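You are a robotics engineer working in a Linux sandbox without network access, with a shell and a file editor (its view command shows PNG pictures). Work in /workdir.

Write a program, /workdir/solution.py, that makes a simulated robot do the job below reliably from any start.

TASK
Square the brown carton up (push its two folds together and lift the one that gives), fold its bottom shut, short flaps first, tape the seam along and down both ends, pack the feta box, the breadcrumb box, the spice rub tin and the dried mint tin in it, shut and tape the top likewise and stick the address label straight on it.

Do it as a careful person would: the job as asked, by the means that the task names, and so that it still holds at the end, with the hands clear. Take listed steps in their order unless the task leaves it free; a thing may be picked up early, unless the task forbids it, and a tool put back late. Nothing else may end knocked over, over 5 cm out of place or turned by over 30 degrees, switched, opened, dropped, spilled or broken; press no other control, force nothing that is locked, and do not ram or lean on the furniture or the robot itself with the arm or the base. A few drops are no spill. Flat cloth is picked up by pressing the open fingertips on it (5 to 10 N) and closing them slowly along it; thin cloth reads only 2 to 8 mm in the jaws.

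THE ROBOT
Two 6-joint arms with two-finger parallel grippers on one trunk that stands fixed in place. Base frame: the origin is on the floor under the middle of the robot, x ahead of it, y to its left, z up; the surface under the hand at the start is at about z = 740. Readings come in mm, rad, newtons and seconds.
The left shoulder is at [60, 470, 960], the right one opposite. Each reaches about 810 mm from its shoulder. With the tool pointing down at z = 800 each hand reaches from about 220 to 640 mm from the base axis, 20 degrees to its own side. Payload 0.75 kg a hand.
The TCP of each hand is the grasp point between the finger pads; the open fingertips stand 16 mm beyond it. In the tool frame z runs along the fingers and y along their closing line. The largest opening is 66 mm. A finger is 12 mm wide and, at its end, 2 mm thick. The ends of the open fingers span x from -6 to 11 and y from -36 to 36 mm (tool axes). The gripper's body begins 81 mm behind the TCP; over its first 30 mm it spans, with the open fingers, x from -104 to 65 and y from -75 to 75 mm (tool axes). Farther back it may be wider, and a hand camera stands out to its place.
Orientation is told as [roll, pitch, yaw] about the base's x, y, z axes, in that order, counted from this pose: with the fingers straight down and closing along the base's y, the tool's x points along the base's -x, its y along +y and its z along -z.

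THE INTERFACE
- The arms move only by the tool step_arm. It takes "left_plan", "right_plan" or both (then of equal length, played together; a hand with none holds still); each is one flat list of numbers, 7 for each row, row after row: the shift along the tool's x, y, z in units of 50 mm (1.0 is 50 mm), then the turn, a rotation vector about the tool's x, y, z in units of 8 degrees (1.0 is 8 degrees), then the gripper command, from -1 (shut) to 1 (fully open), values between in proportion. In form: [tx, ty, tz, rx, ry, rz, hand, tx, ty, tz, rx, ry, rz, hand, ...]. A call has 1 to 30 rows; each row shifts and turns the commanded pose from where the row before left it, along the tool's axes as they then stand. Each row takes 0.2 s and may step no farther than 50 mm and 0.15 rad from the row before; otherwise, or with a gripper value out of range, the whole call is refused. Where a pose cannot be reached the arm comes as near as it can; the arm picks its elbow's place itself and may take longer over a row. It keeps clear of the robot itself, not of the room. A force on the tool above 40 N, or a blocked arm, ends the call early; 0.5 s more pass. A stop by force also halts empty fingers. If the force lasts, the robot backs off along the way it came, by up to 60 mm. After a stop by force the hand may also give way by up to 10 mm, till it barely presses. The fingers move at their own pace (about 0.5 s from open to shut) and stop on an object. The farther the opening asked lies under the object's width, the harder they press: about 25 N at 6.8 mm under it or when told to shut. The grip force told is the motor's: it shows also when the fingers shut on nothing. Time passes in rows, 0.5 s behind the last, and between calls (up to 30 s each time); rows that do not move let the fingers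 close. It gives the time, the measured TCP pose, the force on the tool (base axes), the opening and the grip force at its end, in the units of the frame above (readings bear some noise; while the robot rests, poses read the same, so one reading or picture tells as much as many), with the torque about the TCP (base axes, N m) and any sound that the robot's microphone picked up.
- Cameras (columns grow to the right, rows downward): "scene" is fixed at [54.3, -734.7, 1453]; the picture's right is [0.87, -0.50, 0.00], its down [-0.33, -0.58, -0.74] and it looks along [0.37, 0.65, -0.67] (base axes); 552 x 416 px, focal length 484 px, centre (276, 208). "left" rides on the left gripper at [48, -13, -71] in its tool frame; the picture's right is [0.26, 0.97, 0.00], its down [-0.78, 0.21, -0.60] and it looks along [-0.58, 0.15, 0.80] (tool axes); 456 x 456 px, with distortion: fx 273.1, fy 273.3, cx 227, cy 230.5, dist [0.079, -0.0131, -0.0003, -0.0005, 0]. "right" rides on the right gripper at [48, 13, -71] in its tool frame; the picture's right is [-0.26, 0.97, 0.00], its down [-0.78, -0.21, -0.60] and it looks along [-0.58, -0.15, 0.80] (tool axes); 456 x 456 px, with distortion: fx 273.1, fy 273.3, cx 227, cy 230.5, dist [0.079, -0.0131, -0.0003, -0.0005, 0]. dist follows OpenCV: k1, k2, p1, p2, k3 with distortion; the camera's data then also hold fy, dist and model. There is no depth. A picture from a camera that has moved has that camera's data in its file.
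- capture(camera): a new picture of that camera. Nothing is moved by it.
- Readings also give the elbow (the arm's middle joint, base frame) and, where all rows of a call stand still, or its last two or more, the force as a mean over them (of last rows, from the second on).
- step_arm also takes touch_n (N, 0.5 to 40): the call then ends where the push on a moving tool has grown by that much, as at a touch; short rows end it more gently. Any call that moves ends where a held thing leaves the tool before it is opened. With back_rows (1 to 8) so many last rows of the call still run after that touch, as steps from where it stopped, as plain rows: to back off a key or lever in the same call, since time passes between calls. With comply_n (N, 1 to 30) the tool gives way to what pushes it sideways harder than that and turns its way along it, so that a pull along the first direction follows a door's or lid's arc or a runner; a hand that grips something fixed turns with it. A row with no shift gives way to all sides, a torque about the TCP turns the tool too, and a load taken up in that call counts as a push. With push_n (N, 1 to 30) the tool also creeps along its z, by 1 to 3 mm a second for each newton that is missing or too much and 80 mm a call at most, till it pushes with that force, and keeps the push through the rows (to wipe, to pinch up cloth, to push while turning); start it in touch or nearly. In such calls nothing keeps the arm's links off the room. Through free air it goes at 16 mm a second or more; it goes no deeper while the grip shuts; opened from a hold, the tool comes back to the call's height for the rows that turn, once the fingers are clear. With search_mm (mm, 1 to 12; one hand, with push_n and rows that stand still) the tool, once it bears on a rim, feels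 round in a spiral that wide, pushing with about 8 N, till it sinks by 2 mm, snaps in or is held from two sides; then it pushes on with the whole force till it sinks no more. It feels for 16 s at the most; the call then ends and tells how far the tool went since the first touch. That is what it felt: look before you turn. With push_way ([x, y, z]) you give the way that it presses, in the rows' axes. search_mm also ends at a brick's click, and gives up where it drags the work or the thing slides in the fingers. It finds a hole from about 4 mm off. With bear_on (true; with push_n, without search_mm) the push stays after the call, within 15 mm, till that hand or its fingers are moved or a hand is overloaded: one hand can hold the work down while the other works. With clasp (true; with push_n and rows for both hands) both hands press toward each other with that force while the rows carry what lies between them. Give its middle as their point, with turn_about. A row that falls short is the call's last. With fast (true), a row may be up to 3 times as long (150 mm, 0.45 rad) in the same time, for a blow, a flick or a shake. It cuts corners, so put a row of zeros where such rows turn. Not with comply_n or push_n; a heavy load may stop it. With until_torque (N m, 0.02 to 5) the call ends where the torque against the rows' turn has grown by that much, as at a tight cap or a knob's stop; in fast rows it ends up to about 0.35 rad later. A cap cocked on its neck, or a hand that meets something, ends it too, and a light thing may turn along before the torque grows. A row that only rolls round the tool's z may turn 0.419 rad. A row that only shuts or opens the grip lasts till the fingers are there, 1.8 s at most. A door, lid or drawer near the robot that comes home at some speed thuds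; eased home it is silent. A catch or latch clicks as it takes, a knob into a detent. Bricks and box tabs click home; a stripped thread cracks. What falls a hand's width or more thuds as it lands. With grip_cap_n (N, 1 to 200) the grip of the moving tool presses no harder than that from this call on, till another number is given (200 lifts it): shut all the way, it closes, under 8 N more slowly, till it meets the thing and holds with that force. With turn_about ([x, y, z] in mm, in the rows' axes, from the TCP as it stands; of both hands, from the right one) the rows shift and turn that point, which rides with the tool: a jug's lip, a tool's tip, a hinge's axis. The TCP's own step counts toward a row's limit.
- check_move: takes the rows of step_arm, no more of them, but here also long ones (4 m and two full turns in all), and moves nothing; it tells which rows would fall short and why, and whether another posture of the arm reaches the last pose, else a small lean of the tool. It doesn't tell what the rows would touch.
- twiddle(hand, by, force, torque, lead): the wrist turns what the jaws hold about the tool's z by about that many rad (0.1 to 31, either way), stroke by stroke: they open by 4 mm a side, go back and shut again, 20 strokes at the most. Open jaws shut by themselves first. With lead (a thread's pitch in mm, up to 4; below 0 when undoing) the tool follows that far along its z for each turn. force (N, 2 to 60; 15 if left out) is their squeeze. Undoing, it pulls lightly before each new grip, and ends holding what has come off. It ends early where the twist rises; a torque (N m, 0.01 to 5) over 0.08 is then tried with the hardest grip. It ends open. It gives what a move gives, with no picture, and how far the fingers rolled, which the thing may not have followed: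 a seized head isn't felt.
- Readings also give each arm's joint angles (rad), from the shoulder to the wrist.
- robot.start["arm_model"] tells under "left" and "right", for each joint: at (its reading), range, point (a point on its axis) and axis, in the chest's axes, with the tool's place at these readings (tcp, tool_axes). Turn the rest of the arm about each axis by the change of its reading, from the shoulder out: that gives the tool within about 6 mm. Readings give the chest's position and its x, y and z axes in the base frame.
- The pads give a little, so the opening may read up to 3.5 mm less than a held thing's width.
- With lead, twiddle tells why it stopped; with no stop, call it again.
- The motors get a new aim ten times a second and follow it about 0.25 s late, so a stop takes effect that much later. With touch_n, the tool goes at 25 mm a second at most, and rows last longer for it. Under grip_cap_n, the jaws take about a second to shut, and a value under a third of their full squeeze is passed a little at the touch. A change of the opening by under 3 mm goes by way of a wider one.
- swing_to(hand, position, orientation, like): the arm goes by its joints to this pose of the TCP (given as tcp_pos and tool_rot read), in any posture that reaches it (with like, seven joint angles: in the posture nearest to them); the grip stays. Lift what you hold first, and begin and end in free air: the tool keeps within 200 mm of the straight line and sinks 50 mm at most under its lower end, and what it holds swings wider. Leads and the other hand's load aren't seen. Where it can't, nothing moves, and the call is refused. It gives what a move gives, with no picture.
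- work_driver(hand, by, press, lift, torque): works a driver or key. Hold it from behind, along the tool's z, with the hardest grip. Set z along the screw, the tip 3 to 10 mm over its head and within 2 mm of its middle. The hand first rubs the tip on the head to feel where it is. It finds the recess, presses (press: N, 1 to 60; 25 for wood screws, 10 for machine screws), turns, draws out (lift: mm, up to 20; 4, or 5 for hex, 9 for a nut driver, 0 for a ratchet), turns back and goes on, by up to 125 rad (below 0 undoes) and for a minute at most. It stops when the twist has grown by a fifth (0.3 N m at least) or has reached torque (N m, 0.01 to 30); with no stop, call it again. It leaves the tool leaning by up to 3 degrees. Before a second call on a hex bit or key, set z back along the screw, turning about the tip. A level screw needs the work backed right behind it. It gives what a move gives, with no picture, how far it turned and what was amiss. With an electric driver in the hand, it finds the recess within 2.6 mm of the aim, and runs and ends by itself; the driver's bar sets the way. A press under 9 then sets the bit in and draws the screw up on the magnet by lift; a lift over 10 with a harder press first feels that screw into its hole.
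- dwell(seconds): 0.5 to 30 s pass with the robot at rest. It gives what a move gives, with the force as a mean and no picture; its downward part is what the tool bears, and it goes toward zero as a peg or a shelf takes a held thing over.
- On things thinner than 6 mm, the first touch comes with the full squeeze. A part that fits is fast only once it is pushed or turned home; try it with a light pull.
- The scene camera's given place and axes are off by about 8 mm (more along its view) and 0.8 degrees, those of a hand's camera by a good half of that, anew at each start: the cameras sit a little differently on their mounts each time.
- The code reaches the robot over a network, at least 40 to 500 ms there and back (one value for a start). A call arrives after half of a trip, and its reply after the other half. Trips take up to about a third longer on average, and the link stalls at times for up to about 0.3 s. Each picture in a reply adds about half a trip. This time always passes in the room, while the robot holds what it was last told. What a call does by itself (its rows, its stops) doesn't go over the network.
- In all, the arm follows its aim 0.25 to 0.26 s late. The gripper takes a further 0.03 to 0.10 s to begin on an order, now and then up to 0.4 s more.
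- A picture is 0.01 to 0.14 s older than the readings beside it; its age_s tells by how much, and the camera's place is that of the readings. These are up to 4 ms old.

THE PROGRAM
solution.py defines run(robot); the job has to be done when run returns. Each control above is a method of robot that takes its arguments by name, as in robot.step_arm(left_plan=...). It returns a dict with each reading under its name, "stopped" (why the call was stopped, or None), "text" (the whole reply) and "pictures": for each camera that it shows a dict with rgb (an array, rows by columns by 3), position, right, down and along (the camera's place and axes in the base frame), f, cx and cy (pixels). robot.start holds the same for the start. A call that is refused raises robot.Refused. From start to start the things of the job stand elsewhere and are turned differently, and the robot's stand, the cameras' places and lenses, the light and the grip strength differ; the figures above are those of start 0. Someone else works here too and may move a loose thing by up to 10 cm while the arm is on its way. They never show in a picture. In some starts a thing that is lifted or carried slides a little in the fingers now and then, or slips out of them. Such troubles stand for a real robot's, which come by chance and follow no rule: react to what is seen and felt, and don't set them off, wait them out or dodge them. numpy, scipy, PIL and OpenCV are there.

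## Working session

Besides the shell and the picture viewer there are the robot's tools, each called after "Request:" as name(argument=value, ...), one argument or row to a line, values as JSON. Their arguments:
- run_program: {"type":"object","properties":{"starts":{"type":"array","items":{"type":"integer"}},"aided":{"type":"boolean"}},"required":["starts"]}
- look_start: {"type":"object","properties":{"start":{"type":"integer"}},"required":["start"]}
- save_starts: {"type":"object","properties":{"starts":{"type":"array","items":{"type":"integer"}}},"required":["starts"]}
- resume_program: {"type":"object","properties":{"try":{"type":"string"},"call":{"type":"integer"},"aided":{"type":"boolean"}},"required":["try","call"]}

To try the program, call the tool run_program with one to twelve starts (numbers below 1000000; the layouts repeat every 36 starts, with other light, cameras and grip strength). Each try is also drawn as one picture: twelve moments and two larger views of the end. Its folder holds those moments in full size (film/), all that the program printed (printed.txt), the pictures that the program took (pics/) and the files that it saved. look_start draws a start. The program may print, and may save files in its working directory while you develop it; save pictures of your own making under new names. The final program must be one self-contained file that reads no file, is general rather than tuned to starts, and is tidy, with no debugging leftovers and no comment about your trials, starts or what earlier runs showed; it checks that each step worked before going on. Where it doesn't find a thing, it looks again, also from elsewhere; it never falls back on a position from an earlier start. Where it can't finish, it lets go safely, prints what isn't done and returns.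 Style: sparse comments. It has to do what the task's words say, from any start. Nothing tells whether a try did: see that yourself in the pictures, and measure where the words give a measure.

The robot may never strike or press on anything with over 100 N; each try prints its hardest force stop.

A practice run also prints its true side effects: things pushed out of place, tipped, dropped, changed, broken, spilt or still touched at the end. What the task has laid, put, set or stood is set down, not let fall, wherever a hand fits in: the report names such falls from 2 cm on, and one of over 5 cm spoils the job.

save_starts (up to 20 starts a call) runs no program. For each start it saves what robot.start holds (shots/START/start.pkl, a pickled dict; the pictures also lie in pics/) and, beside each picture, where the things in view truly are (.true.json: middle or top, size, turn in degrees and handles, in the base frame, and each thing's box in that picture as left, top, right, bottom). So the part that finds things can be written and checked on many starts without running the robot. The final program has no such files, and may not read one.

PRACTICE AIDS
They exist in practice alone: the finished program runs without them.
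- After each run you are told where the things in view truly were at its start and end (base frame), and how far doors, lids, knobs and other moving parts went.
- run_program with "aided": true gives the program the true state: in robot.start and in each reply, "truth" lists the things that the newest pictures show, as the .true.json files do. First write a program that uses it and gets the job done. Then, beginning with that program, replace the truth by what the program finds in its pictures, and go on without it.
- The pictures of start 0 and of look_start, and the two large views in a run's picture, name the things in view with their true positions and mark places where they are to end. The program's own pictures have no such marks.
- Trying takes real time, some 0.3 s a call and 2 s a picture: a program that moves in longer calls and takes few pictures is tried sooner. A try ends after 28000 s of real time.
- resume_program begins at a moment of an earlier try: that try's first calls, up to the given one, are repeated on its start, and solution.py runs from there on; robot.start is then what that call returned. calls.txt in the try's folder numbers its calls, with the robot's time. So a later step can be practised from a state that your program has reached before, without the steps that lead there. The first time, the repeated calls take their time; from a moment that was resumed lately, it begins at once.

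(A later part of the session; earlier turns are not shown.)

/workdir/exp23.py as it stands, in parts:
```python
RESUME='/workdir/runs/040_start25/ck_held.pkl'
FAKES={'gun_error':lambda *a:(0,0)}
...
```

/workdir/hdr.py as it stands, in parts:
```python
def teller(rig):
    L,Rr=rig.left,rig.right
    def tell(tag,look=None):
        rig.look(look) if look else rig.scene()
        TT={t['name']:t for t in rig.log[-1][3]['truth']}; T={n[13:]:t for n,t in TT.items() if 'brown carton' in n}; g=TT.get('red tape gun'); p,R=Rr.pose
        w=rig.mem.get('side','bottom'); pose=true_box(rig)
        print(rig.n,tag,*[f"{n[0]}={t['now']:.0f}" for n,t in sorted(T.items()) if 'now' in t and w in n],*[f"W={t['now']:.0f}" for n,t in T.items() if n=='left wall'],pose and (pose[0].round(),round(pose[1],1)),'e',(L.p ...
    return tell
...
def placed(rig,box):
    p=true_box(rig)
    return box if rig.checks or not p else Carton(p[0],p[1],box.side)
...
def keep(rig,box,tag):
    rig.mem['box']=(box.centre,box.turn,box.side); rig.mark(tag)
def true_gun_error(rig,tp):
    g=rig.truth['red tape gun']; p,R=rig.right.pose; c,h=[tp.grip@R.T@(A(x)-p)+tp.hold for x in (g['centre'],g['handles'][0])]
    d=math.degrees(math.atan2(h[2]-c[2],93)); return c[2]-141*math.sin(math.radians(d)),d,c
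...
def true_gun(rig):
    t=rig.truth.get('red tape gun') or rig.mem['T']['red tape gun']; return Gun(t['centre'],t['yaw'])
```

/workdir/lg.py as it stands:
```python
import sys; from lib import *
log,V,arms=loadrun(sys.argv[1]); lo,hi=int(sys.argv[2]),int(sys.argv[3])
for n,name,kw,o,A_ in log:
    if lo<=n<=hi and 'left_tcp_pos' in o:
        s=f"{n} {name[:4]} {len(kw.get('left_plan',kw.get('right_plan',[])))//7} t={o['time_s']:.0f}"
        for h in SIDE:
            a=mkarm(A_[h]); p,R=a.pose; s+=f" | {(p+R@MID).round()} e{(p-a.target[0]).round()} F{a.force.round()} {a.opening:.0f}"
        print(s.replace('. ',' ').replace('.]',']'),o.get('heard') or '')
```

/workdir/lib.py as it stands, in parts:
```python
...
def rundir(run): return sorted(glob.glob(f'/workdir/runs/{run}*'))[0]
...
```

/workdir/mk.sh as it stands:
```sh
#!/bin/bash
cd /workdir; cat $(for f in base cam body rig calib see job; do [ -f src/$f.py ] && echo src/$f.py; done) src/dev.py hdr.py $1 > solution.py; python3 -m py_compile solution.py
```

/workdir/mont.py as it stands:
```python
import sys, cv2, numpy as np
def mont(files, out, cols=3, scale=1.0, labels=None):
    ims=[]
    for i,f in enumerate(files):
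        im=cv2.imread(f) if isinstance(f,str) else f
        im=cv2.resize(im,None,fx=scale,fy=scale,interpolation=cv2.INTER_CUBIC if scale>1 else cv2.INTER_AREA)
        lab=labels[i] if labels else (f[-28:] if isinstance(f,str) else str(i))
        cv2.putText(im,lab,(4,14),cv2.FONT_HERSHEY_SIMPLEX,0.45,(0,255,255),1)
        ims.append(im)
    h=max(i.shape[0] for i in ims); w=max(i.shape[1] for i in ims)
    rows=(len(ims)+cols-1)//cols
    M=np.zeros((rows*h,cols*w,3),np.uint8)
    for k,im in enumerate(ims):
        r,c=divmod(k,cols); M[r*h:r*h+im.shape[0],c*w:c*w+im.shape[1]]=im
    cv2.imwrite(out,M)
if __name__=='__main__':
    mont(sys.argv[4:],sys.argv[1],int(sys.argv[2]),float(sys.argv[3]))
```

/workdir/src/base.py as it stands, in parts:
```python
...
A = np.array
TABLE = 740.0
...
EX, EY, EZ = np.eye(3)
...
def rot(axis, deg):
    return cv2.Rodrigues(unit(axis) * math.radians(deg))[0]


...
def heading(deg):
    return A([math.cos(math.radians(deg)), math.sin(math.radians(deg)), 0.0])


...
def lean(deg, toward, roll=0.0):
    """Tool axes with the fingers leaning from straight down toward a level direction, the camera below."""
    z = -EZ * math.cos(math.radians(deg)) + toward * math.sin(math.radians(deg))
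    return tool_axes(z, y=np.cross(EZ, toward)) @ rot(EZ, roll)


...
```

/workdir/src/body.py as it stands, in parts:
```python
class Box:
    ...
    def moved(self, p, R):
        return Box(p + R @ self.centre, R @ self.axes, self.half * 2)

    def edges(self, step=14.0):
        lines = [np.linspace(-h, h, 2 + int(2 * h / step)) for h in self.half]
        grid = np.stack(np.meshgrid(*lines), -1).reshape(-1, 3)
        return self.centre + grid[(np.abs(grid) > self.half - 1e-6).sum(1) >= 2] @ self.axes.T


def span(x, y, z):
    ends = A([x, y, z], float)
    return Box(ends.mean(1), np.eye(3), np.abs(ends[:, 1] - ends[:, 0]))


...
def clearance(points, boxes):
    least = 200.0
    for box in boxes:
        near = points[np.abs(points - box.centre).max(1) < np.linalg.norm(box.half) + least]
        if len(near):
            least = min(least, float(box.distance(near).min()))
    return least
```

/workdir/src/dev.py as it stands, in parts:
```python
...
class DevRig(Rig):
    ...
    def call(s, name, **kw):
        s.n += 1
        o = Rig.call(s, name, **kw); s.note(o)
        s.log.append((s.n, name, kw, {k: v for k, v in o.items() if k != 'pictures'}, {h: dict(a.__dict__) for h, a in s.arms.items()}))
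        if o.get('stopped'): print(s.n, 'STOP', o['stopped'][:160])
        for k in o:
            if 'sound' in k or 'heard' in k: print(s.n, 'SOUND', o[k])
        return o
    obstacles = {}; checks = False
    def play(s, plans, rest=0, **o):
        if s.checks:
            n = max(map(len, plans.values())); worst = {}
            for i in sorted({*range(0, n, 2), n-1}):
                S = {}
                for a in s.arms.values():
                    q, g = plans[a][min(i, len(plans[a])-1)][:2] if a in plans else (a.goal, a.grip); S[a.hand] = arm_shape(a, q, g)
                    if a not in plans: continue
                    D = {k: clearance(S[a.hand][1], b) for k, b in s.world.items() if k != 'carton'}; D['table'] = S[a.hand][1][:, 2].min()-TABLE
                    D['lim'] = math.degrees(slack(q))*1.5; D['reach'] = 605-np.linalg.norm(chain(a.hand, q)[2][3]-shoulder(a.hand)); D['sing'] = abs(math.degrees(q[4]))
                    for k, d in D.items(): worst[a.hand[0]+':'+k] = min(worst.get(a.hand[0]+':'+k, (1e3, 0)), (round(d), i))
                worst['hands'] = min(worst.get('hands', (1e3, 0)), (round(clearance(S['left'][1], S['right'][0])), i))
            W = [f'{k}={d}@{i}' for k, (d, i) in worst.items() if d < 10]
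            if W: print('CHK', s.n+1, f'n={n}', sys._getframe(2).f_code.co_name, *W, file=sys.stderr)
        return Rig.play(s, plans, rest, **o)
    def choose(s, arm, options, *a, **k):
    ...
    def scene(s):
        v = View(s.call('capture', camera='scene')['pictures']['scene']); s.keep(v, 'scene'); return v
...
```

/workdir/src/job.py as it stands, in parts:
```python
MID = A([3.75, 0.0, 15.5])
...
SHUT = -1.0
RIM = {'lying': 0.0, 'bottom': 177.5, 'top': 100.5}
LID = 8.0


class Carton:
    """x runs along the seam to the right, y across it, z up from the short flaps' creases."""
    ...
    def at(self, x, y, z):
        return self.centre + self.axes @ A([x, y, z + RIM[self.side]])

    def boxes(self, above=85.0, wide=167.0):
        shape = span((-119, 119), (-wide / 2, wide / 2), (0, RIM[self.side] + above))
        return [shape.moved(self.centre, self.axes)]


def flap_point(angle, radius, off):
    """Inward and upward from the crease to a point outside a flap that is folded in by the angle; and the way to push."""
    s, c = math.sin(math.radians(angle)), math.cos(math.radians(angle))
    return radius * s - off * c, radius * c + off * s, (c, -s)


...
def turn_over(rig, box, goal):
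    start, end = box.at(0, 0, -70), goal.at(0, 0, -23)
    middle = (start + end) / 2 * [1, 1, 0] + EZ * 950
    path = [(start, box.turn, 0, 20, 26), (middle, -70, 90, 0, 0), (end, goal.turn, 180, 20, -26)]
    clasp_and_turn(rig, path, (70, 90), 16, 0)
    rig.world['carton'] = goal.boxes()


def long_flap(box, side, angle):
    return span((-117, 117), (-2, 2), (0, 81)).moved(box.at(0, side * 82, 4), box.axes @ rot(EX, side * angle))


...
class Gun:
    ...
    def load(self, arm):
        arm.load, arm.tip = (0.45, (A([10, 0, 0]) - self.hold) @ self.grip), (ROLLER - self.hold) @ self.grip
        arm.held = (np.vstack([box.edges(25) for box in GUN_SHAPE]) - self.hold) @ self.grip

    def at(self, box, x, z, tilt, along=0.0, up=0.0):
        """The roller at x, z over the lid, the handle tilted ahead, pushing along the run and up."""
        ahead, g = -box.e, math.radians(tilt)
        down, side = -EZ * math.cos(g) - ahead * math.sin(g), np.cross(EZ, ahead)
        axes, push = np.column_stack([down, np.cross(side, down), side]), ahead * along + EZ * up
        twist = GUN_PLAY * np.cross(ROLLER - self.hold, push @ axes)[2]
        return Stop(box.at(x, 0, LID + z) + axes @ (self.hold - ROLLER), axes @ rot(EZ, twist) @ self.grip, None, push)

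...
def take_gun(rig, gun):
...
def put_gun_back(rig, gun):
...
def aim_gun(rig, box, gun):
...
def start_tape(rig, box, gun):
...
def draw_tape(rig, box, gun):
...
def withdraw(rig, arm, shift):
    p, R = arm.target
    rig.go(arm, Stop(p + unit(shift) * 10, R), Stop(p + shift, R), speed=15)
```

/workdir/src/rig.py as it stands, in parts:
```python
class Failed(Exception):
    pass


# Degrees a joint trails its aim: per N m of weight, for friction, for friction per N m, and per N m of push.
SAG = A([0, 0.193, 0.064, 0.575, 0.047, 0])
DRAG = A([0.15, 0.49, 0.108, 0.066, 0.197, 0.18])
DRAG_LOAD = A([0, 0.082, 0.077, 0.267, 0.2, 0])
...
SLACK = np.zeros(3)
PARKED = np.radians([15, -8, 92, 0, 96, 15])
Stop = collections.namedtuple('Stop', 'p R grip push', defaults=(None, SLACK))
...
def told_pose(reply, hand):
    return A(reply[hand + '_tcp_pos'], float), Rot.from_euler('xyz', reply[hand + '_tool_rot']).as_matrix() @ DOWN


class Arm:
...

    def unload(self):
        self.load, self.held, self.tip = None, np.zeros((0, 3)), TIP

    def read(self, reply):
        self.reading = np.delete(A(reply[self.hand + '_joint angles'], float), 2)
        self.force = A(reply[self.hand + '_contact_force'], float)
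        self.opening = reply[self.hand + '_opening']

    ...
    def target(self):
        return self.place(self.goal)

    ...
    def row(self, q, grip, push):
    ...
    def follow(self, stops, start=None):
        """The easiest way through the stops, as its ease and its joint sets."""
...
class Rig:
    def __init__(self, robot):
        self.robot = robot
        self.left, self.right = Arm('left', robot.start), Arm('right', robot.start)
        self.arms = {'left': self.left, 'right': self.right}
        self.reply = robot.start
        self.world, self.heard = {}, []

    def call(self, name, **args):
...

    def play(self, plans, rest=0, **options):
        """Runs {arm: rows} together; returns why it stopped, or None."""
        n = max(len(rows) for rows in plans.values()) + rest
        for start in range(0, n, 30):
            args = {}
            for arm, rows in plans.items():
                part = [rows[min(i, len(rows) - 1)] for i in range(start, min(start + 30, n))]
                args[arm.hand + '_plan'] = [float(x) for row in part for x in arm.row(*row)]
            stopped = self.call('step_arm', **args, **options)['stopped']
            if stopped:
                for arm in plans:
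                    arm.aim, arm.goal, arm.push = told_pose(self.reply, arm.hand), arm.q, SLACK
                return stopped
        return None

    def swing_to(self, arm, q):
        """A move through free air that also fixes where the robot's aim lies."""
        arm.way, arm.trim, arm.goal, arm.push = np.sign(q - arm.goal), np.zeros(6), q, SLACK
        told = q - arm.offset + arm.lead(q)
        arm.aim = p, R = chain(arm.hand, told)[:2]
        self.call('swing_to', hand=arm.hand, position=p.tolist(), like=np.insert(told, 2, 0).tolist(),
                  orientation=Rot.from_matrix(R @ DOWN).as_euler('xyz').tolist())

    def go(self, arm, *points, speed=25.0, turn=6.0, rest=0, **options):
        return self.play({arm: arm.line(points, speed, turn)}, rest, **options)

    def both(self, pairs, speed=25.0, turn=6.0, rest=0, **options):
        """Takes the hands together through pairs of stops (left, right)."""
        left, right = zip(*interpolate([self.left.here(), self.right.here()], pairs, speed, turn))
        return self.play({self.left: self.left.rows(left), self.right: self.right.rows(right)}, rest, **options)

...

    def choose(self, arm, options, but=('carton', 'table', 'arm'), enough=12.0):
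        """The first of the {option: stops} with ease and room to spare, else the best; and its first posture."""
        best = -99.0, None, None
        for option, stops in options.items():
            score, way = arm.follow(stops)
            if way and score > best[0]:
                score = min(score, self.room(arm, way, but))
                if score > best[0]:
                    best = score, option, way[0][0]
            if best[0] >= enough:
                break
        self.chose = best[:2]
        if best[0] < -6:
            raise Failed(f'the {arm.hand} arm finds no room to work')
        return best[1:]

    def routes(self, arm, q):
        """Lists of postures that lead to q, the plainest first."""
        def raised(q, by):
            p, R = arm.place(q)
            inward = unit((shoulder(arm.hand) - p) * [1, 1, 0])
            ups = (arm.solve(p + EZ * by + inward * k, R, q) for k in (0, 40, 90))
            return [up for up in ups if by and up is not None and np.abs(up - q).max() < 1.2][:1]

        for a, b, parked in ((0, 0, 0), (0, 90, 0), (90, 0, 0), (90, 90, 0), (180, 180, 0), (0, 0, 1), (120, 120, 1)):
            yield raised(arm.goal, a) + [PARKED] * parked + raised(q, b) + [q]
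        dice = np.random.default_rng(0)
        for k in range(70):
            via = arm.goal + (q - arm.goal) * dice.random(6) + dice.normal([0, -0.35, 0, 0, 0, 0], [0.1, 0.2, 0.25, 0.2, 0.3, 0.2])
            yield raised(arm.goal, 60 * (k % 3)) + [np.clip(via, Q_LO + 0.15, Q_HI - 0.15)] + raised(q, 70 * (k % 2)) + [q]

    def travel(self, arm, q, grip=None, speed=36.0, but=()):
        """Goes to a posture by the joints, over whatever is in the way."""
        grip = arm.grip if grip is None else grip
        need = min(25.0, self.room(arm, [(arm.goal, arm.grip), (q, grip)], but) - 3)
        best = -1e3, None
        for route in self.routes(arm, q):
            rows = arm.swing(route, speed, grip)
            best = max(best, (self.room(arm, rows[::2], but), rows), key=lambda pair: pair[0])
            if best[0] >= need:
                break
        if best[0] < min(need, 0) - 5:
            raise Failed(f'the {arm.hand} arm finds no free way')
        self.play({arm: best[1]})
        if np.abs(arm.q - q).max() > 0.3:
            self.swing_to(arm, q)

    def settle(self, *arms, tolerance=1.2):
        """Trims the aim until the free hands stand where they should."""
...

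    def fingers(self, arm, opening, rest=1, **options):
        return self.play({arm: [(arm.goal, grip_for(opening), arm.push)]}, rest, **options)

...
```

View /workdir/v/a.png

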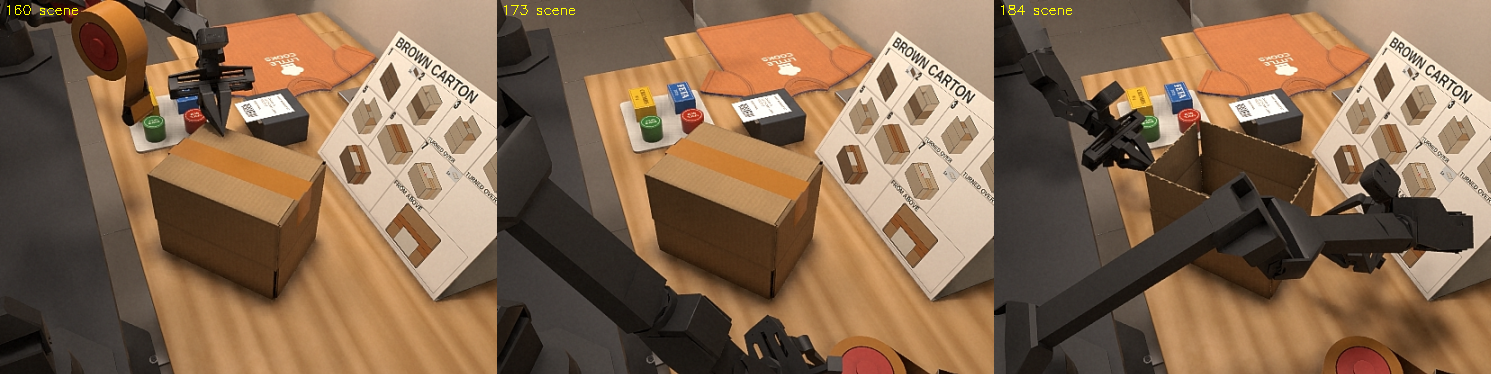

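```bash
cd /workdir && cat >> src/job.py <<'EOF'


def spread_long_flaps(rig, box):
    """Bends both long flaps outward, to let a hand in."""
    def stop(side, R, angle, off=0.0, force=0.0):
        inward, up, (a, b) = flap_point(angle, np.interp(angle, [-85, 0], [58, 64]), -4 - off)
        return at(box.at(-40 - 4 * side, side * (80 - inward), up + 4.3), R, SHUT, (side * box.n * a - EZ * b) * force, MID)

    rig.world['carton'] = box.shell(0)[:6]
    tools = {}
    for arm, side, options in ((rig.left, 1, [(k, h) for k in (46, 52, 58, 40) for h in (0, 10, -10, 20, -20)]),
                               (rig.right, -1, [(k, h) for k in (20, 30, 10) for h in (180, 160, 135, 90)])):
        ways = {}
        for k, h in options:
            R = lean(k, heading(box.turn + h))
            ready = stop(side, R, 0, 18)
            ways[k, h] = [ready._replace(p=ready.p + EZ * 50), ready] + [stop(side, R, a) for a in (0, -45, -85)]
        pick, q = rig.choose(arm, ways, ('arm',))
        tools[side] = ways[pick][1].R
        rig.travel(arm, q, SHUT)

    def pair(*args):
        return tuple(stop(side, tools[side], *args) for side in (1, -1))

    rig.both([pair(0, 18)], 15)
    rig.settle(rig.left, rig.right, tolerance=2.0)
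    rig.both([pair(a, 0, 4) for a in range(0, -86, -17)], 10)
    rig.call('dwell', seconds=6)
    rig.both([pair(a, 6) for a in (-70, -55, -40)], 9)
    rig.both([tuple(Stop(arm.target[0] + EZ * 70, arm.target[1]) for arm in (rig.left, rig.right))])
    rig.world['carton'] = box.shell(SPREAD)


class Item:
    """One of the goods; foot is the middle of its underside, turn the heading of its length."""

    def __init__(self, name, colour, size):
        self.name, self.colour, self.size, self.round = name, colour, A(size, float), size[0] == size[1]
        self.foot, self.turn = None, 0.0

    def boxes(self):
        return [Box(self.foot + EZ * self.size[2] / 2, rot(EZ, self.turn), self.size)]

    def headings(self):
        return [self.turn + k for k in (range(0, 360, 30) if self.round else (0, 180))]

    def hold(self, foot, toward, grip, height=0.0, force=0.0):
        """The hand's stop for the item at foot; grip is its lean and how far ahead of the middle it holds."""
        return Stop(foot + EZ * (self.size[2] - 4 + height) + heading(toward) * grip[1], lean(grip[0], heading(toward)), None, -EZ * force)

    def way(self, foot, toward, grip, height=90):
        return [self.hold(foot, toward, grip, z)._replace(grip=1.0) for z in (height, 0)]


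def pick_up(rig, arm, item, toward, grip):
    rig.travel(arm, rig.choose(arm, {0: item.way(item.foot, toward, grip)}, (item.name, 'table'))[1], 1.0)
    rig.go(arm, item.hold(item.foot, toward, grip, 32))
    rig.settle(arm)
    rig.go(arm, item.hold(item.foot, toward, grip), speed=10)
    rig.fingers(arm, 0)
    if abs(arm.opening - item.size[1] + 1) > 5:
        raise Failed(f'the {item.name} is not in the hand')
    p, R = arm.target
    arm.load, arm.held = (0.12, A([0, 0, 15.0])), (item.boxes()[0].edges() - p) @ R
    del rig.world[item.name]
    rig.go(arm, item.hold(item.foot, toward, grip, 70), speed=18)


def set_down(rig, arm, item, foot, toward, grip, approach=()):
    """Lowers the item by the offsets in approach to its place, and lets go."""
    stops = [item.hold(foot + offset, toward, grip) for offset in approach or (EZ * 70, EZ * 14)]
    rig.travel(arm, rig.choose(arm, {0: stops}, ('table', 'carton'))[1], speed=30)
    for stop in stops[1:]:
        rig.go(arm, stop, speed=18)
        rig.settle(arm, tolerance=1.6)
    rig.go(arm, item.hold(foot, toward, grip, -1, 4), speed=5)
    arm.unload()
    rig.go(arm, item.hold(foot, toward, grip)._replace(grip=1.0), rest=2)
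    item.foot, item.turn = foot, toward
    rig.go(arm, item.hold(foot, toward, grip, 25), stops[0], speed=15)
    rig.world[item.name] = item.boxes()


def relay(rig, item, grips):
    """The left hand sets the item where the right one can take it."""
    left, right = rig.left, rig.right
    others = [box for name, parts in rig.world.items() if name != item.name for box in parts]
    takes = []
    for k in (0, 15, -15, 30):
        takes += [(k, h) for h in item.headings() if rig.rate(left, item.way(item.foot, h, (k, 0)), (item.name, 'table', 'arm'))[0] > 8][:1]
    spots = [A([x, y, TABLE]) for x in (305, 330, 360, 400, 440) for y in range(-90, 121, 15)]
    room = [clearance(spot[None] + EZ * 4, others) for spot in spots]
    for spot, free in sorted(zip(spots, room), key=lambda pair: abs(pair[0][1] - 20) + pair[0][0] - 3 * min(pair[1], 80)):
        for h in (60, 90, 30, 120, 0) if free > item.size[0] / 2 + 16 else ():
            if rig.rate(right, item.way(spot, h, grips[0]), (item.name, 'table', 'arm'))[0] < 10:
                continue
            for k, toward in takes:
                for end in [h + 180, h] + [h - 90, h - 135] * item.round:
                    if rig.rate(left, item.way(spot, end, (k, 0), 70), (item.name, 'table', 'arm'))[0] > 10:
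                        rig.travel(right, PARKED)
                        pick_up(rig, left, item, toward, (k, 0))
                        set_down(rig, left, item, spot, end, (k, 0))
                        item.turn = h
                        return
    raise Failed(f'there is no place to hand the {item.name} over')


def pack(rig, box, item, y, height):
    """Sets the item in the carton, y from its middle and at a height over its floor."""
    right, toward = rig.right, box.turn + 90
    foot, inward = box.at(0, y, LID + height - RIM['top']), -np.sign(y) * box.n
    options = [(k, 0) for k in (0, 8, 15, 22)] if item.round else [(k, d) for d in (0, 12, 20, 26) for k in (0, 8, 15)]
    rated = [(rig.rate(right, item.way(foot, toward, grip, 60), ('table', 'arm', *rig.packed))[0], grip) for grip in options]
    grips = [grip for score, grip in sorted(rated, key=lambda pair: -min(pair[0], 11)) if score > max(rated)[0] - 4 or score > 8]
    for _ in range(2):
        for grip, h in ((grip, h) for grip in grips[:4] for h in item.headings()):
            if rig.rate(right, item.way(item.foot, h, grip), (item.name, 'table', 'arm'))[0] > 8:
                rig.travel(rig.left, PARKED_LEFT)
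                pick_up(rig, right, item, h, grip)
                rim = RIM['top'] - LID - height
                over = [EZ * (rim + 85) + inward * 14, EZ * (rim + 14) + inward * 14, EZ * (rim - 6) + inward * 12, EZ * (rim - 10)]
                set_down(rig, right, item, foot, toward, grip, over + [EZ * 12] * int(rim > 30))
                rig.packed.append(item.name)
                return
        relay(rig, item, grips)
    raise Failed(f'the {item.name} is out of reach')
EOF
python3 - <<'EOF'
s=open('/workdir/src/job.py').read()
s=s.replace('''        return [shape.moved(self.centre, self.axes)]
''','''        return [shape.moved(self.centre, self.axes)]

    def shell(self, angle):
        """Walls and flaps of the open carton, the long flaps last and at the angle."""
        walls = [span((-118, 118), (80 * k, 84 * k), (-RIM[self.side], 4)) for k in (-1, 1)]
        walls += [span((115 * k, 119 * k), (-80, 80), z) for k in (-1, 1) for z in ((-RIM[self.side], 0), (0, 80))]
        return [wall.moved(self.at(0, 0, 0), self.axes) for wall in walls] + [long_flap(self, side, angle) for side in (-1, 1)]
''').replace("LID = 8.0\n","LID = 8.0\nSPREAD = -48.0\n")
s=s.replace("PARKED_LEFT","PARKED")
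open('/workdir/src/job.py','w').write(s)
s=open('/workdir/src/rig.py').read()
old=s[s.index("    def choose(self"):s.index("    def routes(self")]
s=s.replace(old,'''    def rate(self, arm, stops, but, floor=-99.0):
        """The lesser of ease and room along the stops, and the posture to begin in."""
        ease, way = arm.follow(stops)
        return (min(ease, self.room(arm, way, but)), way[0][0]) if way and ease > floor else (-99.0, None)

    def choose(self, arm, options, but=('carton', 'table', 'arm'), enough=12.0):
        """The first of the {option: stops} with ease and room to spare, else the best; and its first posture."""
        best = -99.0, None, None
        for option, stops in options.items():
            score, q = self.rate(arm, stops, but, best[0])
            if score > best[0]:
                best = score, option, q
            if best[0] >= enough:
                break
        self.chose = best[:2]
        if best[0] < -6:
            raise Failed(f'the {arm.hand} arm finds no room to work')
        return best[1:]

''').replace("self.world, self.heard = {}, []","self.world, self.heard, self.packed = {}, [], []")
s=s.replace('''        grip = arm.grip if grip is None else grip
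        need = min''','''        grip = arm.grip if grip is None else grip
        if np.abs(q - arm.goal).max() < 1e-4 and grip == arm.grip:
            return
        need = min''')
open('/workdir/src/rig.py','w').write(s)
EOF
cat >> hdr.py <<'EOF'
def true_items(rig):
    I=[Item('feta box','blue',(85,52,36)),Item('breadcrumb box','yellow',(90,50,40)),Item('spice rub tin','red',(54,54,38)),Item('dried mint tin','green',(50,50,42))]
    for it in I:
        t=rig.truth.get(it.name) or rig.mem['T'][it.name]; it.foot=A(t['centre'])-EZ*it.size[2]/2; it.turn=t['yaw']+(90 if t['size'][0]<t['size'][1] else 0)
        rig.world.pop(it.name.split()[0],None); rig.world[it.name]=it.boxes()
    return I
def where(rig,box,name):
    t=rig.truth[name]; return ((A(t['centre'])-box.centre)@box.axes).round(),round((t['yaw']-box.turn)%180),t['tilt']
EOF
cat > exp25.py <<'EOF'
RESUME='/workdir/runs/052_start25/ck_over.pkl'
FAKE_OPEN=51
def experiment(rig):
    L,Rr=rig.left,rig.right; box=Carton(*rig.mem['box']); tell=teller(rig); I=true_items(rig)
    spread_long_flaps(rig,box); tell('spread'); box=placed(rig,box); rig.world['carton']=box.shell(SPREAD); keep(rig,box,'spread')
    for it,y,h in zip(I,(-32,-32,49,49),(0,36,0,38)):
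        pack(rig,box,it,y,h); tell(it.name,Rr); box=placed(rig,box); print(where(rig,box,it.name))
    keep(rig,box,'packed')
EOF
python3 -c "
import pickle; T=pickle.load(open('runs/052_start25/ck_over.pkl','rb'))['mem']['T']
for n in ('feta box','breadcrumb box','spice rub tin','address label','label feeder','goods board'): print(T[n])"
./mk.sh exp25.py && time python3 dry.py
```

```text
{'name': 'feta box', 'centre': [443.0, 239.0, 766.0], 'size': [85.0, 52.0, 36.0], 'yaw': -92.0, 'tilt': 0, 'foot_top_z': [748.0, 784.0]}
{'name': 'breadcrumb box', 'centre': [347.0, 243.0, 768.0], 'size': [90.0, 50.0, 40.0], 'yaw': -92.0, 'tilt': 0, 'foot_top_z': [748.0, 788.0]}
{'name': 'spice rub tin', 'centre': [439.0, 129.0, 767.0], 'size': [54.0, 54.0, 38.0], 'yaw': 178.0, 'tilt': 0, 'foot_top_z': [748.0, 786.0]}
{'name': 'address label', 'centre': [581.0, 60.0, 815.0], 'size': [76.0, 114.0, 0.0], 'yaw': -90.0, 'tilt': 0, 'foot_top_z': [814.0, 816.0]}
{'name': 'label feeder', 'centre': [607.0, 60.0, 777.0], 'size': [120.0, 118.0, 75.0], 'yaw': -90.0, 'tilt': 0, 'foot_top_z': [740.0, 815.0]}
{'name': 'goods board', 'centre': [393.0, 193.0, 744.0], 'size': [200.0, 210.0, 8.0], 'yaw': 178.0, 'tilt': 0, 'foot_top_z': [740.0, 748.0]}
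dry ok 296 calls 226 sPICK spread_long_flaps left 9 (52, -20)
CHK 185 n=10 spread_long_flaps l:sing=7@4
PICK spread_long_flaps right 47 (20, 180)
CHK 186 n=11 spread_long_flaps r:lim=7@2
PICK pick_up left 16 0
CHK 196 n=4 pick_up l:feta box=7@2
CHK 197 n=1 pick_up l:feta box=-16@0
PICK set_down left 25 0
CHK 201 n=3 set_down l:table=-1@2
PICK pick_up right 11 0
CHK 205 n=19 pick_up r:reach=4@14
CHK 207 n=4 pick_up r:feta box=7@2
CHK 208 n=1 pick_up r:feta box=-16@0
PICK set_down right 40 0
CHK 215 n=3 set_down r:table=7@2
PICK pick_up left 20 0
CHK 222 n=4 pick_up l:breadcrumb box=8@2
CHK 223 n=1 pick_up l:breadcrumb box=-20@0
PICK set_down left 25 0
CHK 227 n=3 set_down l:table=-1@2
PICK pick_up right 18 0
CHK 233 n=4 pick_up r:breadcrumb box=8@2
CHK 234 n=1 pick_up r:breadcrumb box=-19@0
PICK set_down right 12 0
CHK 241 n=3 set_down r:feta box=-1@2
PICK pick_up left 18 0
CHK 248 n=4 pick_up l:spice rub tin=6@2
CHK 249 n=1 pick_up l:spice rub tin=-18@0
PICK set_down left 25 0
CHK 253 n=3 set_down l:table=-1@2
PICK pick_up right 24 0
CHK 259 n=4 pick_up r:spice rub tin=6@0
CHK 260 n=1 pick_up r:spice rub tin=-18@0
PICK set_down right -2 0
CHK 266 n=4 set_down r:breadcrumb box=-2@3
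CHK 267 n=3 set_down r:breadcrumb box=-7@2 r:table=7@2
CHK 268 n=1 set_down r:breadcrumb box=-5@0
CHK 269 n=13 set_down r:breadcrumb box=8@0
PICK pick_up left 22 0
CHK 274 n=4 pick_up l:dried mint tin=8@2
CHK 275 n=1 pick_up l:dried mint tin=-20@0
PICK set_down left 26 0
CHK 279 n=3 set_down l:table=-1@2
PICK pick_up right 23 0
CHK 285 n=4 pick_up r:dried mint tin=8@2
CHK 286 n=1 pick_up r:dried mint tin=-19@0
PICK set_down right 10 0
CHK 293 n=3 set_down r:spice rub tin=-1@2

real	0m2.230s
user	0m2.282s
sys	0m0.080s
```

```bash
cd /workdir && python3 - <<'EOF'
s=open('/workdir/src/job.py').read()
s=s.replace("[(k, 0) for k in (0, 8, 15, 22)]","[(k, 0) for k in (0, 8, 13, 18)]").replace("('table', 'arm', *rig.packed))[0], grip)","('table', 'arm'))[0], grip)").replace("                rig.packed.append(item.name)\n","").replace("self.size[2] - 4 + height","self.size[2] - 2 + height")
s=s.replace("for a in range(0, -86, -17)]","for a in range(0, -91, -18)]").replace("for a in (0, -45, -85)]","for a in (0, -45, -90)]").replace("SPREAD = -48.0","SPREAD = -52.0").replace("for a in (-70, -55, -40)]","for a in (-75, -60, -45)]")
open('/workdir/src/job.py','w').write(s)
s=open('/workdir/src/rig.py').read()
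s=s.replace("self.world, self.heard, self.packed = {}, [], []","self.world, self.heard = {}, []")
open('/workdir/src/rig.py','w').write(s)
EOF
./mk.sh exp25.py && python3 dry.py 2>&1 | grep -v pick_up
```

```text
PICK spread_long_flaps left 7 (52, -20)
CHK 185 n=10 spread_long_flaps l:sing=7@4
PICK spread_long_flaps right 44 (20, 180)
CHK 186 n=11 spread_long_flaps r:lim=7@2
PICK set_down left 25 0
CHK 201 n=3 set_down l:table=-1@2
PICK set_down right 40 0
CHK 215 n=3 set_down r:table=7@2
PICK set_down left 25 0
CHK 227 n=3 set_down l:table=-1@2
PICK set_down right 12 0
CHK 241 n=3 set_down r:feta box=-1@2
PICK set_down left 25 0
CHK 253 n=3 set_down l:table=-1@2
PICK set_down right 2 0
CHK 266 n=4 set_down r:breadcrumb box=2@3
CHK 267 n=3 set_down r:breadcrumb box=-1@2 r:table=7@2
CHK 268 n=1 set_down r:breadcrumb box=8@0
CHK 269 n=13 set_down r:breadcrumb box=8@0
PICK set_down left 26 0
CHK 279 n=3 set_down l:table=-1@2
PICK set_down right 10 0
CHK 293 n=3 set_down r:spice rub tin=-1@2
dry ok 296 calls 225 s
```

Request:
resume_program(
  try="052_start25",
  call=184,
  aided=true,
)

```text
start 25: the program ran to its end; ended at 487 s after 50 calls; force stops 11, the hardest at 58 N; side effects: kit feta on the floor; kit crumbs is still touched; kit feta was dropped, not set down; feta box was let fall 92 cm into its place; picture: runs/053_start25/film.png
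truly, at the start (base frame, mm): brown carton middle [460.0, -163.0, 742.0], turned -90.0 degrees; feta box middle [443.0, 239.0, 766.0], turned -92.0 degrees; brown carton inside top [415.0, -163.0, 823.0], turned -90.0 degrees; breadcrumb box middle [347.0, 243.0, 768.0], turned -92.0 degrees; spice rub tin middle [439.0, 129.0, 767.0], turned 178.0 degrees; dried mint tin middle [343.0, 133.0, 769.0], turned 178.0 degrees; address label middle [581.0, 60.0, 815.0], turned -90.0 degrees; goods board middle [393.0, 193.0, 744.0], turned 178.0 degrees; brown carton left bottom flap middle [372.0, -128.0, 748.0], turned to 0.0 degrees (shut 90.0, open 0.0); brown carton front bottom flap middle [368.0, -163.0, 742.0], turned to 0.0 degrees (shut 90.0, open 0.0); brown carton left wall middle [459.0, -128.0, 748.0], turned to 2.0 degrees (shut 90.0, open 0.0); label feeder middle [607.0, 60.0, 777.0], turned -90.0 degrees; brown carton back bottom flap middle [369.0, -323.0, 751.0], turned to 0.0 degrees (shut 90.0, open 0.0); brown carton right bottom flap middle [373.0, -358.0, 745.0], turned to -0.0 degrees (shut 90.0, open 0.0); brown carton back wall middle [460.0, -323.0, 751.0], turned to 178.0 degrees (shut 90.0, open 0.0); brown carton left top flap middle [547.0, -127.0, 748.0], turned to 0.0 degrees (shut 90.0, open 0.0)
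truly, at the end (base frame, mm): brown carton middle [285.0, -304.0, 871.0], turned -53.0 degrees; brown carton inside top [350.0, -255.0, 916.0], turned -53.0 degrees; breadcrumb box middle [355.0, 210.0, 768.0], turned -92.0 degrees; spice rub tin middle [439.0, 129.0, 767.0], turned 178.0 degrees; dried mint tin middle [343.0, 132.0, 769.0], turned 178.0 degrees; goods board middle [393.0, 193.0, 744.0], turned 178.0 degrees; brown carton front bottom flap middle [311.0, -285.0, 946.0], turned to 53.3 degrees (shut 90.0, open 0.0); brown carton right bottom flap middle [399.0, -318.0, 919.0], turned to 88.9 degrees (shut 90.0, open 0.0); brown carton back bottom flap middle [394.0, -231.0, 946.0], turned to 53.3 degrees (shut 90.0, open 0.0); brown carton right wall middle [422.0, -352.0, 871.0], turned to 87.6 degrees (shut 90.0, open 0.0); brown carton left bottom flap middle [306.0, -198.0, 919.0], turned to 88.9 degrees (shut 90.0, open 0.0); brown carton back wall middle [420.0, -212.0, 871.0], turned to 92.4 degrees (shut 90.0, open 0.0); label feeder middle [607.0, 60.0, 777.0], turned -90.0 degrees; brown carton right top flap middle [421.0, -351.0, 784.0], turned to 1.4 degrees (shut 90.0, open 0.0); brown carton left wall middle [283.0, -164.0, 871.0], turned to 87.6 degrees (shut 90.0, open 0.0); brown carton front top flap middle [285.0, -304.0, 780.0], turned to 0.0 degrees (shut 90.0, open 0.0)
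truly, parts that move: brown carton left bottom flap turns from 90 (shut) to 0 (open) degrees: 0 at the start, 0 to 90.9 on the way, 88.9 at the end; brown carton front bottom flap turns from 90 (shut) to 0 (open) degrees: 0 at the start, 0 to 89.9 on the way, 53.3 at the end; brown carton left wall turns from 90 (shut) to 0 (open) degrees: 2 at the start, 2 to 88.7 on the way, 87.6 at the end; brown carton back bottom flap turns from 90 (shut) to 0 (open) degrees: 0 at the start, 0 to 90.4 on the way, 53.3 at the end; brown carton right bottom flap turns from 90 (shut) to 0 (open) degrees: -0 at the start, -0 to 93 on the way, 88.9 at the end; brown carton back wall turns from 90 (shut) to 0 (open) degrees: 178 at the start, 91.4 to 178 on the way, 92.4 at the end; brown carton left top flap turns from 90 (shut) to 0 (open) degrees: 0 at the start, -0.1 to 0 on the way, -0.1 at the end; brown carton right wall turns from 90 (shut) to 0 (open) degrees: 88.7 at the start, 87.6 to 88.7 on the way, 87.6 at the end
189 STOP stopped in row 4 (right hand): the force on the tool passed its limit at 40 N (the readings are from after the stop); the commanded pose is now the measured one
190 STOP stopped in row 10 (right hand): the force on the tool passed its limit at 41 N (the readings are from after the stop); the commanded pose is now the measured on
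192 STOP stopped in row 7 (right hand): the force on the tool passed its limit at 46 N (the readings are from after the stop); the commanded pose is now the measured one
194 spread f=6 l=0 r=1 W=88 (array([ 316., -254.]), -49.8) e [-2. -0. 22.] [-0.  1.  3.]
MARK spread 194
219 STOP stopped in row 4 (right hand): the force on the tool passed its limit at 40 N (the readings are from after the stop); the commanded pose is now the measured one
220 STOP stopped in row 5 (right hand): the force on the tool passed its limit at 51 N (the readings are from after the stop); the commanded pose is now the measured one
221 STOP stopped in row 4 (right hand): the force on the tool passed its limit at 47 N (the readings are from after the stop); the commanded pose is now the measured one
222 STOP stopped in row 4 (right hand): the force on the tool passed its limit at 48 N (the readings are from after the stop); the commanded pose is now the measured one
223 STOP stopped in row 8 (right hand): the force on the tool passed its limit at 47 N (the readings are from after the stop); the commanded pose is now the measured one
224 STOP stopped in row 3 (right hand): the force on the tool passed its limit at 57 N (the readings are from after the stop); the commanded pose is now the measured one
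225 STOP stopped in row 4 (right hand): the force on the tool passed its limit at 58 N (the readings are from after the stop); the commanded pose is now the measured one
226 feta box f=-2 l=-0 r=1 W=88 (array([ 346., -236.]), -49.8) e [-6.  2.  5.] [0. 0. 0.]
(array([  1., -17., 207.]), 90, 4)
227 SOUND thud, thud
Traceback (most recent call last):
  File "solution.py", line 1175, in pack
    relay(rig, item, grips)
    ~~~~~^^^^^^^^^^^^^^^^^^
  File "solution.py", line 1152, in relay
    pick_up(rig, left, item, toward, (k, 0))
    ~~~~~~~^^^^^^^^^^^^^^^^^^^^^^^^^^^^^^^^^
  File "solution.py", line 1113, in pick_up
    raise Failed(f'the {item.name} is not in the hand')
<run_path>.Failed: the breadcrumb box is not in the hand
```

```bash
cd /workdir && python3 - <<'EOF'
import glob
def T(r): return [(l.split()[0],float(l.split()[1]),l.split()[3]) for l in open(glob.glob(f'runs/{r}*')[0]+'/calls.txt') if l[0].isdigit()]
R={r:T(r) for r in ('049','050','051','052','053')}
for i in range(123,150):
    print(i+1,*[f"{t[i][1]-t[i-1][1]:5.1f}" if i<len(t) else '  -  ' for t in R.values()])
a,b=R['052'],R['053']
print([(i+1,round(a[i][1]-a[i-1][1],1),round(b[i][1]-b[i-1][1],1)) for i in range(1,184) if abs(a[i][1]-a[i-1][1]-b[i][1]+b[i-1][1])>.25])
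print([(i+1,a[i][1],b[i][1]) for i in (10,30,60,90,120,132)])
EOF
```

```text
124   0.4   0.4   0.4   0.4   0.4
125   7.0   7.0   7.0   7.0   7.0
126   2.7   2.7   2.7   2.7   2.7
127   1.5   1.5   1.5   1.5   1.5
128   1.1   1.1   1.1   1.1   1.1
129   1.9   1.9   1.9   1.9   1.9
130   1.2   1.2   1.2   1.2   1.2
131   1.4   1.4   1.4   1.4   1.4
132   2.2   2.2   2.2   2.2   2.2
133   6.9   1.2   6.9   6.9   6.9
134   5.5   5.5   5.5   5.5   5.5
135   1.1   1.1   1.1   1.1   1.1
136   0.3   0.3   0.3   0.3   0.3
137   1.2   1.2   1.2   1.2   1.2
138   1.1   1.0   1.1   1.1   1.1
139   1.3   1.1   1.3   1.3   1.3
140   0.5   0.5   0.5   0.5   0.5
141   0.5   0.5   0.5   0.5   0.5
142   2.6   2.6   2.6   2.6   2.6
143   2.3   2.3   2.3   2.3   2.3
144   2.2   2.3   2.2   2.2   2.2
145   0.4   0.3   2.1   4.3  -1.6
146   2.2   2.2   0.3   0.4   0.3
147   4.1   0.4   2.1   3.4   3.5
148   2.3   -     0.4   0.3   0.3
149   3.3   -     1.7   2.5   2.5
150   1.0   -     0.4   3.2   3.2
[(145, 4.3, -1.6), (154, 5.9, 3.1), (156, 7.0, 1.2), (159, 5.6, 5.9), (163, 7.2, 3.8), (165, 5.0, 1.7), (166, 1.8, 1.2), (168, 2.0, 1.2), (174, 6.3, 5.4), (175, 5.2, 4.7), (176, 1.5, 1.2), (180, 7.0, 2.5), (181, 5.9, 2.4)]
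[(11, 18.0, 18.0), (31, 63.3, 63.3), (61, 105.5, 105.5), (91, 176.3, 176.3), (121, 251.2, 251.2), (133, 282.1, 282.1)]
```

```bash
cd /workdir
python3 - <<'EOF'
s=open('src/rig.py').read()
s=s.replace('''class Failed(Exception):
    pass
''','''class Failed(Exception):
    pass


class Stopped(Failed):
    """A move ended early: by force, by a blocked arm, or because the load left the hand."""
''')
old=s[s.index("    def play(self"):s.index("    def swing_to(self")]
s=s.replace(old,'''    def play(self, plans, rest=0):
        """Runs {arm: rows} together."""
        n = max(len(rows) for rows in plans.values()) + rest
        for start in range(0, n, 30):
            args = {}
            for arm, rows in plans.items():
                part = [rows[min(i, len(rows) - 1)] for i in range(start, min(start + 30, n))]
                args[arm.hand + '_plan'] = [float(x) for row in part for x in arm.row(*row)]
            stopped = self.call('step_arm', **args)['stopped']
            if stopped:
                for arm in self.arms.values():
                    arm.halt(self.reply)
                raise Stopped(stopped)
            if any(arm.load and arm.opening < 12 for arm in plans):
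                raise Stopped('the load has left the hand')

''')
s=s.replace('''    def unload(self):''','''    def halt(self, reply):
        self.aim, self.goal, self.push = told_pose(reply, self.hand), self.q, SLACK

    def unload(self):''')
s=s.replace("rest=0, **options):","rest=0):").replace("rest, **options)","rest)").replace("rest=1, **options):","rest=1):").replace("        return self.play(","        self.play(")
open('src/rig.py','w').write(s)
s=open('src/dev.py').read()
s=s.replace("def play(s, plans, rest=0, **o):","def play(s, plans, rest=0):").replace("return Rig.play(s, plans, rest, **o)","return Rig.play(s, plans, rest)").replace("o['stopped'][:160]","o['stopped'][:200]")
open('src/dev.py','w').write(s)
EOF
cat >> hdr.py <<'EOF'
def same_state(rig):
    if rig.checks: return
    old=dict(rig.truth); rig.scene(); new={t['name']:t for t in rig.log[-1][3]['truth']}
    bad=[n for n,t in new.items() if n in old and 'centre' in t and np.linalg.norm(A(t['centre'])-old[n]['centre'])>9]
    need(rig,not bad,f'replay differs: {bad}')
EOF
cat > exp25.py <<'EOF'
RESUME='/workdir/runs/040_start25/ck_held.pkl'
FAKES={'gun_error':lambda *a:(0,0)}
def experiment(rig):
    global FAKE_OPEN
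    L,Rr=rig.left,rig.right; box=Carton(*rig.mem['box']); gun=true_gun(rig); tell=teller(rig)
    take_gun(rig,gun); aim_gun(rig,box,gun); start_tape(rig,box,gun); need(rig,draw_tape(rig,box,gun))
    withdraw(rig,L,EZ*60-box.e*30); rig.travel(L,PARKED,1.)
    put_gun_back(rig,gun); tell('put'); box=placed(rig,box); keep(rig,box,'taped')
    goal=Carton([415,-225],-50,'top')
    turn_over(rig,box,goal); rig.mem['side']='top'; tell('over'); box=placed(rig,goal); keep(rig,box,'over')
    I=true_items(rig); FAKE_OPEN=51
    spread_long_flaps(rig,box); tell('spread'); box=placed(rig,box); rig.world['carton']=box.shell(SPREAD); keep(rig,box,'spread')
    for it,y,h in zip(I,(-32,-32,49,49),(0,36,0,38)):
        pack(rig,box,it,y,h); tell(it.name,Rr); box=placed(rig,box); print(where(rig,box,it.name))
    rig.scene(); keep(rig,box,'packed')
EOF
./mk.sh exp25.py && python3 dry.py 2>&1 | tail -1
```

```text
dry ok 280 calls 360 s
```

Request:
resume_program(
  try="040_start25",
  call=124,
  aided=true,
)

```text
start 25: the program ran to its end; ended at 343 s after 35 calls; force stops 0; side effects: kit carton back bottom is still touched; kit gun is still touched; picture: runs/054_start25/film.png
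truly, at the start (base frame, mm): brown carton middle [460.0, -163.0, 742.0], turned -90.0 degrees; feta box middle [443.0, 239.0, 766.0], turned -92.0 degrees; brown carton inside top [415.0, -163.0, 823.0], turned -90.0 degrees; breadcrumb box middle [347.0, 243.0, 768.0], turned -92.0 degrees; spice rub tin middle [439.0, 129.0, 767.0], turned 178.0 degrees; dried mint tin middle [343.0, 133.0, 769.0], turned 178.0 degrees; address label middle [581.0, 60.0, 815.0], turned -90.0 degrees; goods board middle [393.0, 193.0, 744.0], turned 178.0 degrees; brown carton left bottom flap middle [372.0, -128.0, 748.0], turned to 0.0 degrees (shut 90.0, open 0.0); brown carton front bottom flap middle [368.0, -163.0, 742.0], turned to 0.0 degrees (shut 90.0, open 0.0); brown carton left wall middle [459.0, -128.0, 748.0], turned to 2.0 degrees (shut 90.0, open 0.0); label feeder middle [607.0, 60.0, 777.0], turned -90.0 degrees; brown carton back bottom flap middle [369.0, -323.0, 751.0], turned to 0.0 degrees (shut 90.0, open 0.0); brown carton right bottom flap middle [373.0, -358.0, 745.0], turned to -0.0 degrees (shut 90.0, open 0.0); brown carton back wall middle [460.0, -323.0, 751.0], turned to 178.0 degrees (shut 90.0, open 0.0); brown carton left top flap middle [547.0, -127.0, 748.0], turned to 0.0 degrees (shut 90.0, open 0.0)
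truly, at the end (base frame, mm): brown carton middle [347.0, -282.0, 871.0], turned -50.0 degrees; feta box middle [443.0, 239.0, 766.0], turned -92.0 degrees; brown carton inside top [410.0, -230.0, 916.0], turned -50.0 degrees; breadcrumb box middle [347.0, 243.0, 768.0], turned -92.0 degrees; spice rub tin middle [439.0, 129.0, 767.0], turned 178.0 degrees; dried mint tin middle [343.0, 133.0, 769.0], turned 178.0 degrees; address label middle [581.0, 60.0, 815.0], turned -90.0 degrees; brown carton left bottom flap middle [362.0, -173.0, 918.0], turned to 90.7 degrees (shut 90.0, open 0.0); red tape gun middle [238.0, -48.0, 1109.0], turned -70.0 degrees; brown carton back bottom flap middle [444.0, -206.0, 922.0], turned to 90.3 degrees (shut 90.0, open 0.0); brown carton left wall middle [336.0, -141.0, 871.0], turned to 88.7 degrees (shut 90.0, open 0.0); brown carton front bottom flap middle [378.0, -256.0, 922.0], turned to 90.3 degrees (shut 90.0, open 0.0); brown carton right bottom flap middle [460.0, -289.0, 917.0], turned to 91.0 degrees (shut 90.0, open 0.0); brown carton right wall middle [486.0, -321.0, 871.0], turned to 88.7 degrees (shut 90.0, open 0.0); brown carton front top flap middle [347.0, -282.0, 780.0], turned to 0.7 degrees (shut 90.0, open 0.0); brown carton right top flap middle [486.0, -321.0, 784.0], turned to -0.0 degrees (shut 90.0, open 0.0)
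truly, parts that move: brown carton left bottom flap turns from 90 (shut) to 0 (open) degrees: 0 at the start, 0 to 90.9 on the way, 90.7 at the end; brown carton front bottom flap turns from 90 (shut) to 0 (open) degrees: 0 at the start, 0 to 90.3 on the way, 90.3 at the end; brown carton left wall turns from 90 (shut) to 0 (open) degrees: 2 at the start, 2 to 88.7 on the way, 88.7 at the end; brown carton back bottom flap turns from 90 (shut) to 0 (open) degrees: 0 at the start, 0 to 90.4 on the way, 90.3 at the end; brown carton right bottom flap turns from 90 (shut) to 0 (open) degrees: -0 at the start, -0 to 91.1 on the way, 91 at the end; brown carton back wall turns from 90 (shut) to 0 (open) degrees: 178 at the start, 178 to 178 on the way, 178 at the end; brown carton left top flap turns from 90 (shut) to 0 (open) degrees: 0 at the start, 0 to 0 on the way, 0 at the end; brown carton right wall turns from 90 (shut) to 0 (open) degrees: 88.7 at the start, 88.7 to 88.7 on the way, 88.7 at the end
gun error (np.float64(-8.268292682926829), np.float64(3.3008130081300813))
gun error (np.float64(-1.6323529411764706), np.float64(0.5808823529411765))
147 SOUND rip
148 SOUND rip
149 SOUND rip, rip
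156 SOUND rip, rip, snap
Traceback (most recent call last):
  File "solution.py", line 1249, in run
    try: experiment(rig)
         ~~~~~~~~~~^^^^^
  File "solution.py", line 1315, in experiment
    take_gun(rig,gun); aim_gun(rig,box,gun); start_tape(rig,box,gun); need(rig,draw_tape(rig,box,gun))
                                                                      ~~~~^^^^^^^^^^^^^^^^^^^^^^^^^^^^
  File "solution.py", line 1276, in need
    if not rig.checks and not ok: raise Failed('experiment aborted '+what)
                                  ^^^^^^^^^^^^^^^^^^^^^^^^^^^^^^^^^^^^^^^^
<run_path>.Failed: experiment aborted
```

```bash
cd /workdir && python3 lg.py 054 146 159 | cut -d'|' -f1,3; python3 lg.py 052 145 156 | cut -d'|' -f1,3; python3 -c "
from lib import *
fs=sorted(glob.glob(rundir('054')+'/film/*')); print([f[-11:] for f in fs])
mont([cv2.resize(cv2.imread(f)[60:330,120:480],None,fx=1.4,fy=1.4) for f in fs[6:12]],'v/a.png',3,1,[f[-8:-4] for f in fs[6:12]])"
```

```text
146 step 7 t=302 | [ 513 -326 1043] e[-6  6 -3] F[12 -4 -3] 23 
147 step 7 t=304 | [ 514 -325 1090] e[-4  7  3] F[ 4 -3 -9] 23 rip
148 step 17 t=308 | [ 488 -299 1114] e[-7  4  5] F[ 7  1 14] 22 rip
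149 step 12 t=312 | [ 427 -231 1112] e[-6 -3  4] F[ 6  3 14] 22 rip, rip
150 step 7 t=314 | [ 425 -230 1112] e[-8 -2  4] F[ 5  2 15] 22 
151 step 12 t=318 | [ 425 -230 1113] e[-8 -2  5] F[ 4  1 14] 22 
152 step 1 t=319 | [ 425 -230 1113] e[-8 -2  5] F[ 4  1 14] 22 
153 step 1 t=320 | [ 425 -230 1113] e[-8 -2  5] F[ 4  2 13] 22 
154 step 1 t=321 | [ 425 -230 1113] e[-8 -2  5] F[ 4  0 13] 22 
155 step 4 t=323 | [ 425 -231 1113] e[-8 -2  5] F[ 3 -0 11] 22 
156 step 25 t=329 | [ 294  -65 1079] e[ -7   5 -18] F[ 0 -6 -6] 22 rip, rip, snap
157 step 30 t=336 | [245  -3 945] e[ 4 -5 -5] F[-4  7 -1] 23 
158 step 2 t=337 | [245  -3 939] e[ 4 -6 -5] F[-4  6 -0] 23 
159 step 23 t=342 | [ 243   -3 1115] e[-1 -2  2] F[ 2 -1 -8] 23 
145 step 17 t=305 | [ 487 -298 1111] e[-8  5  1] F[ 8  0 12] 22 rip, rip
147 step 12 t=309 | [ 427 -230 1110] e[-6 -1  2] F[ 6  1 13] 22 rip, rip
149 step 7 t=312 | [ 426 -230 1110] e[-7 -1  2] F[ 5  1 11] 22 
150 step 12 t=315 | [ 425 -230 1109] e[-7 -2  1] F[ 3  1 12] 22 
151 step 1 t=316 | [ 425 -230 1109] e[-7 -2  1] F[ 4  0 11] 22 
152 step 1 t=317 | [ 425 -229 1109] e[-8 -1  1] F[ 4  0 11] 22 
153 step 4 t=319 | [ 425 -230 1109] e[-8 -1  1] F[ 4  0 11] 22 
154 step 25 t=325 | [ 294  -66 1077] e[ -7   4 -20] F[-1 -9 -7] 22 rip, rip, rip, rip
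156 step 30 t=332 | [244   0 946] e[ 2 -3 -4] F[-6  8 -0] 22 rip, rip
['00_256s.png', '01_256s.png', '02_256s.png', '03_271s.png', '04_286s.png', '05_286s.png', '06_302s.png', '07_302s.png', '08_319s.png', '09_336s.png', '10_336s.png', '11_343s.png']
```

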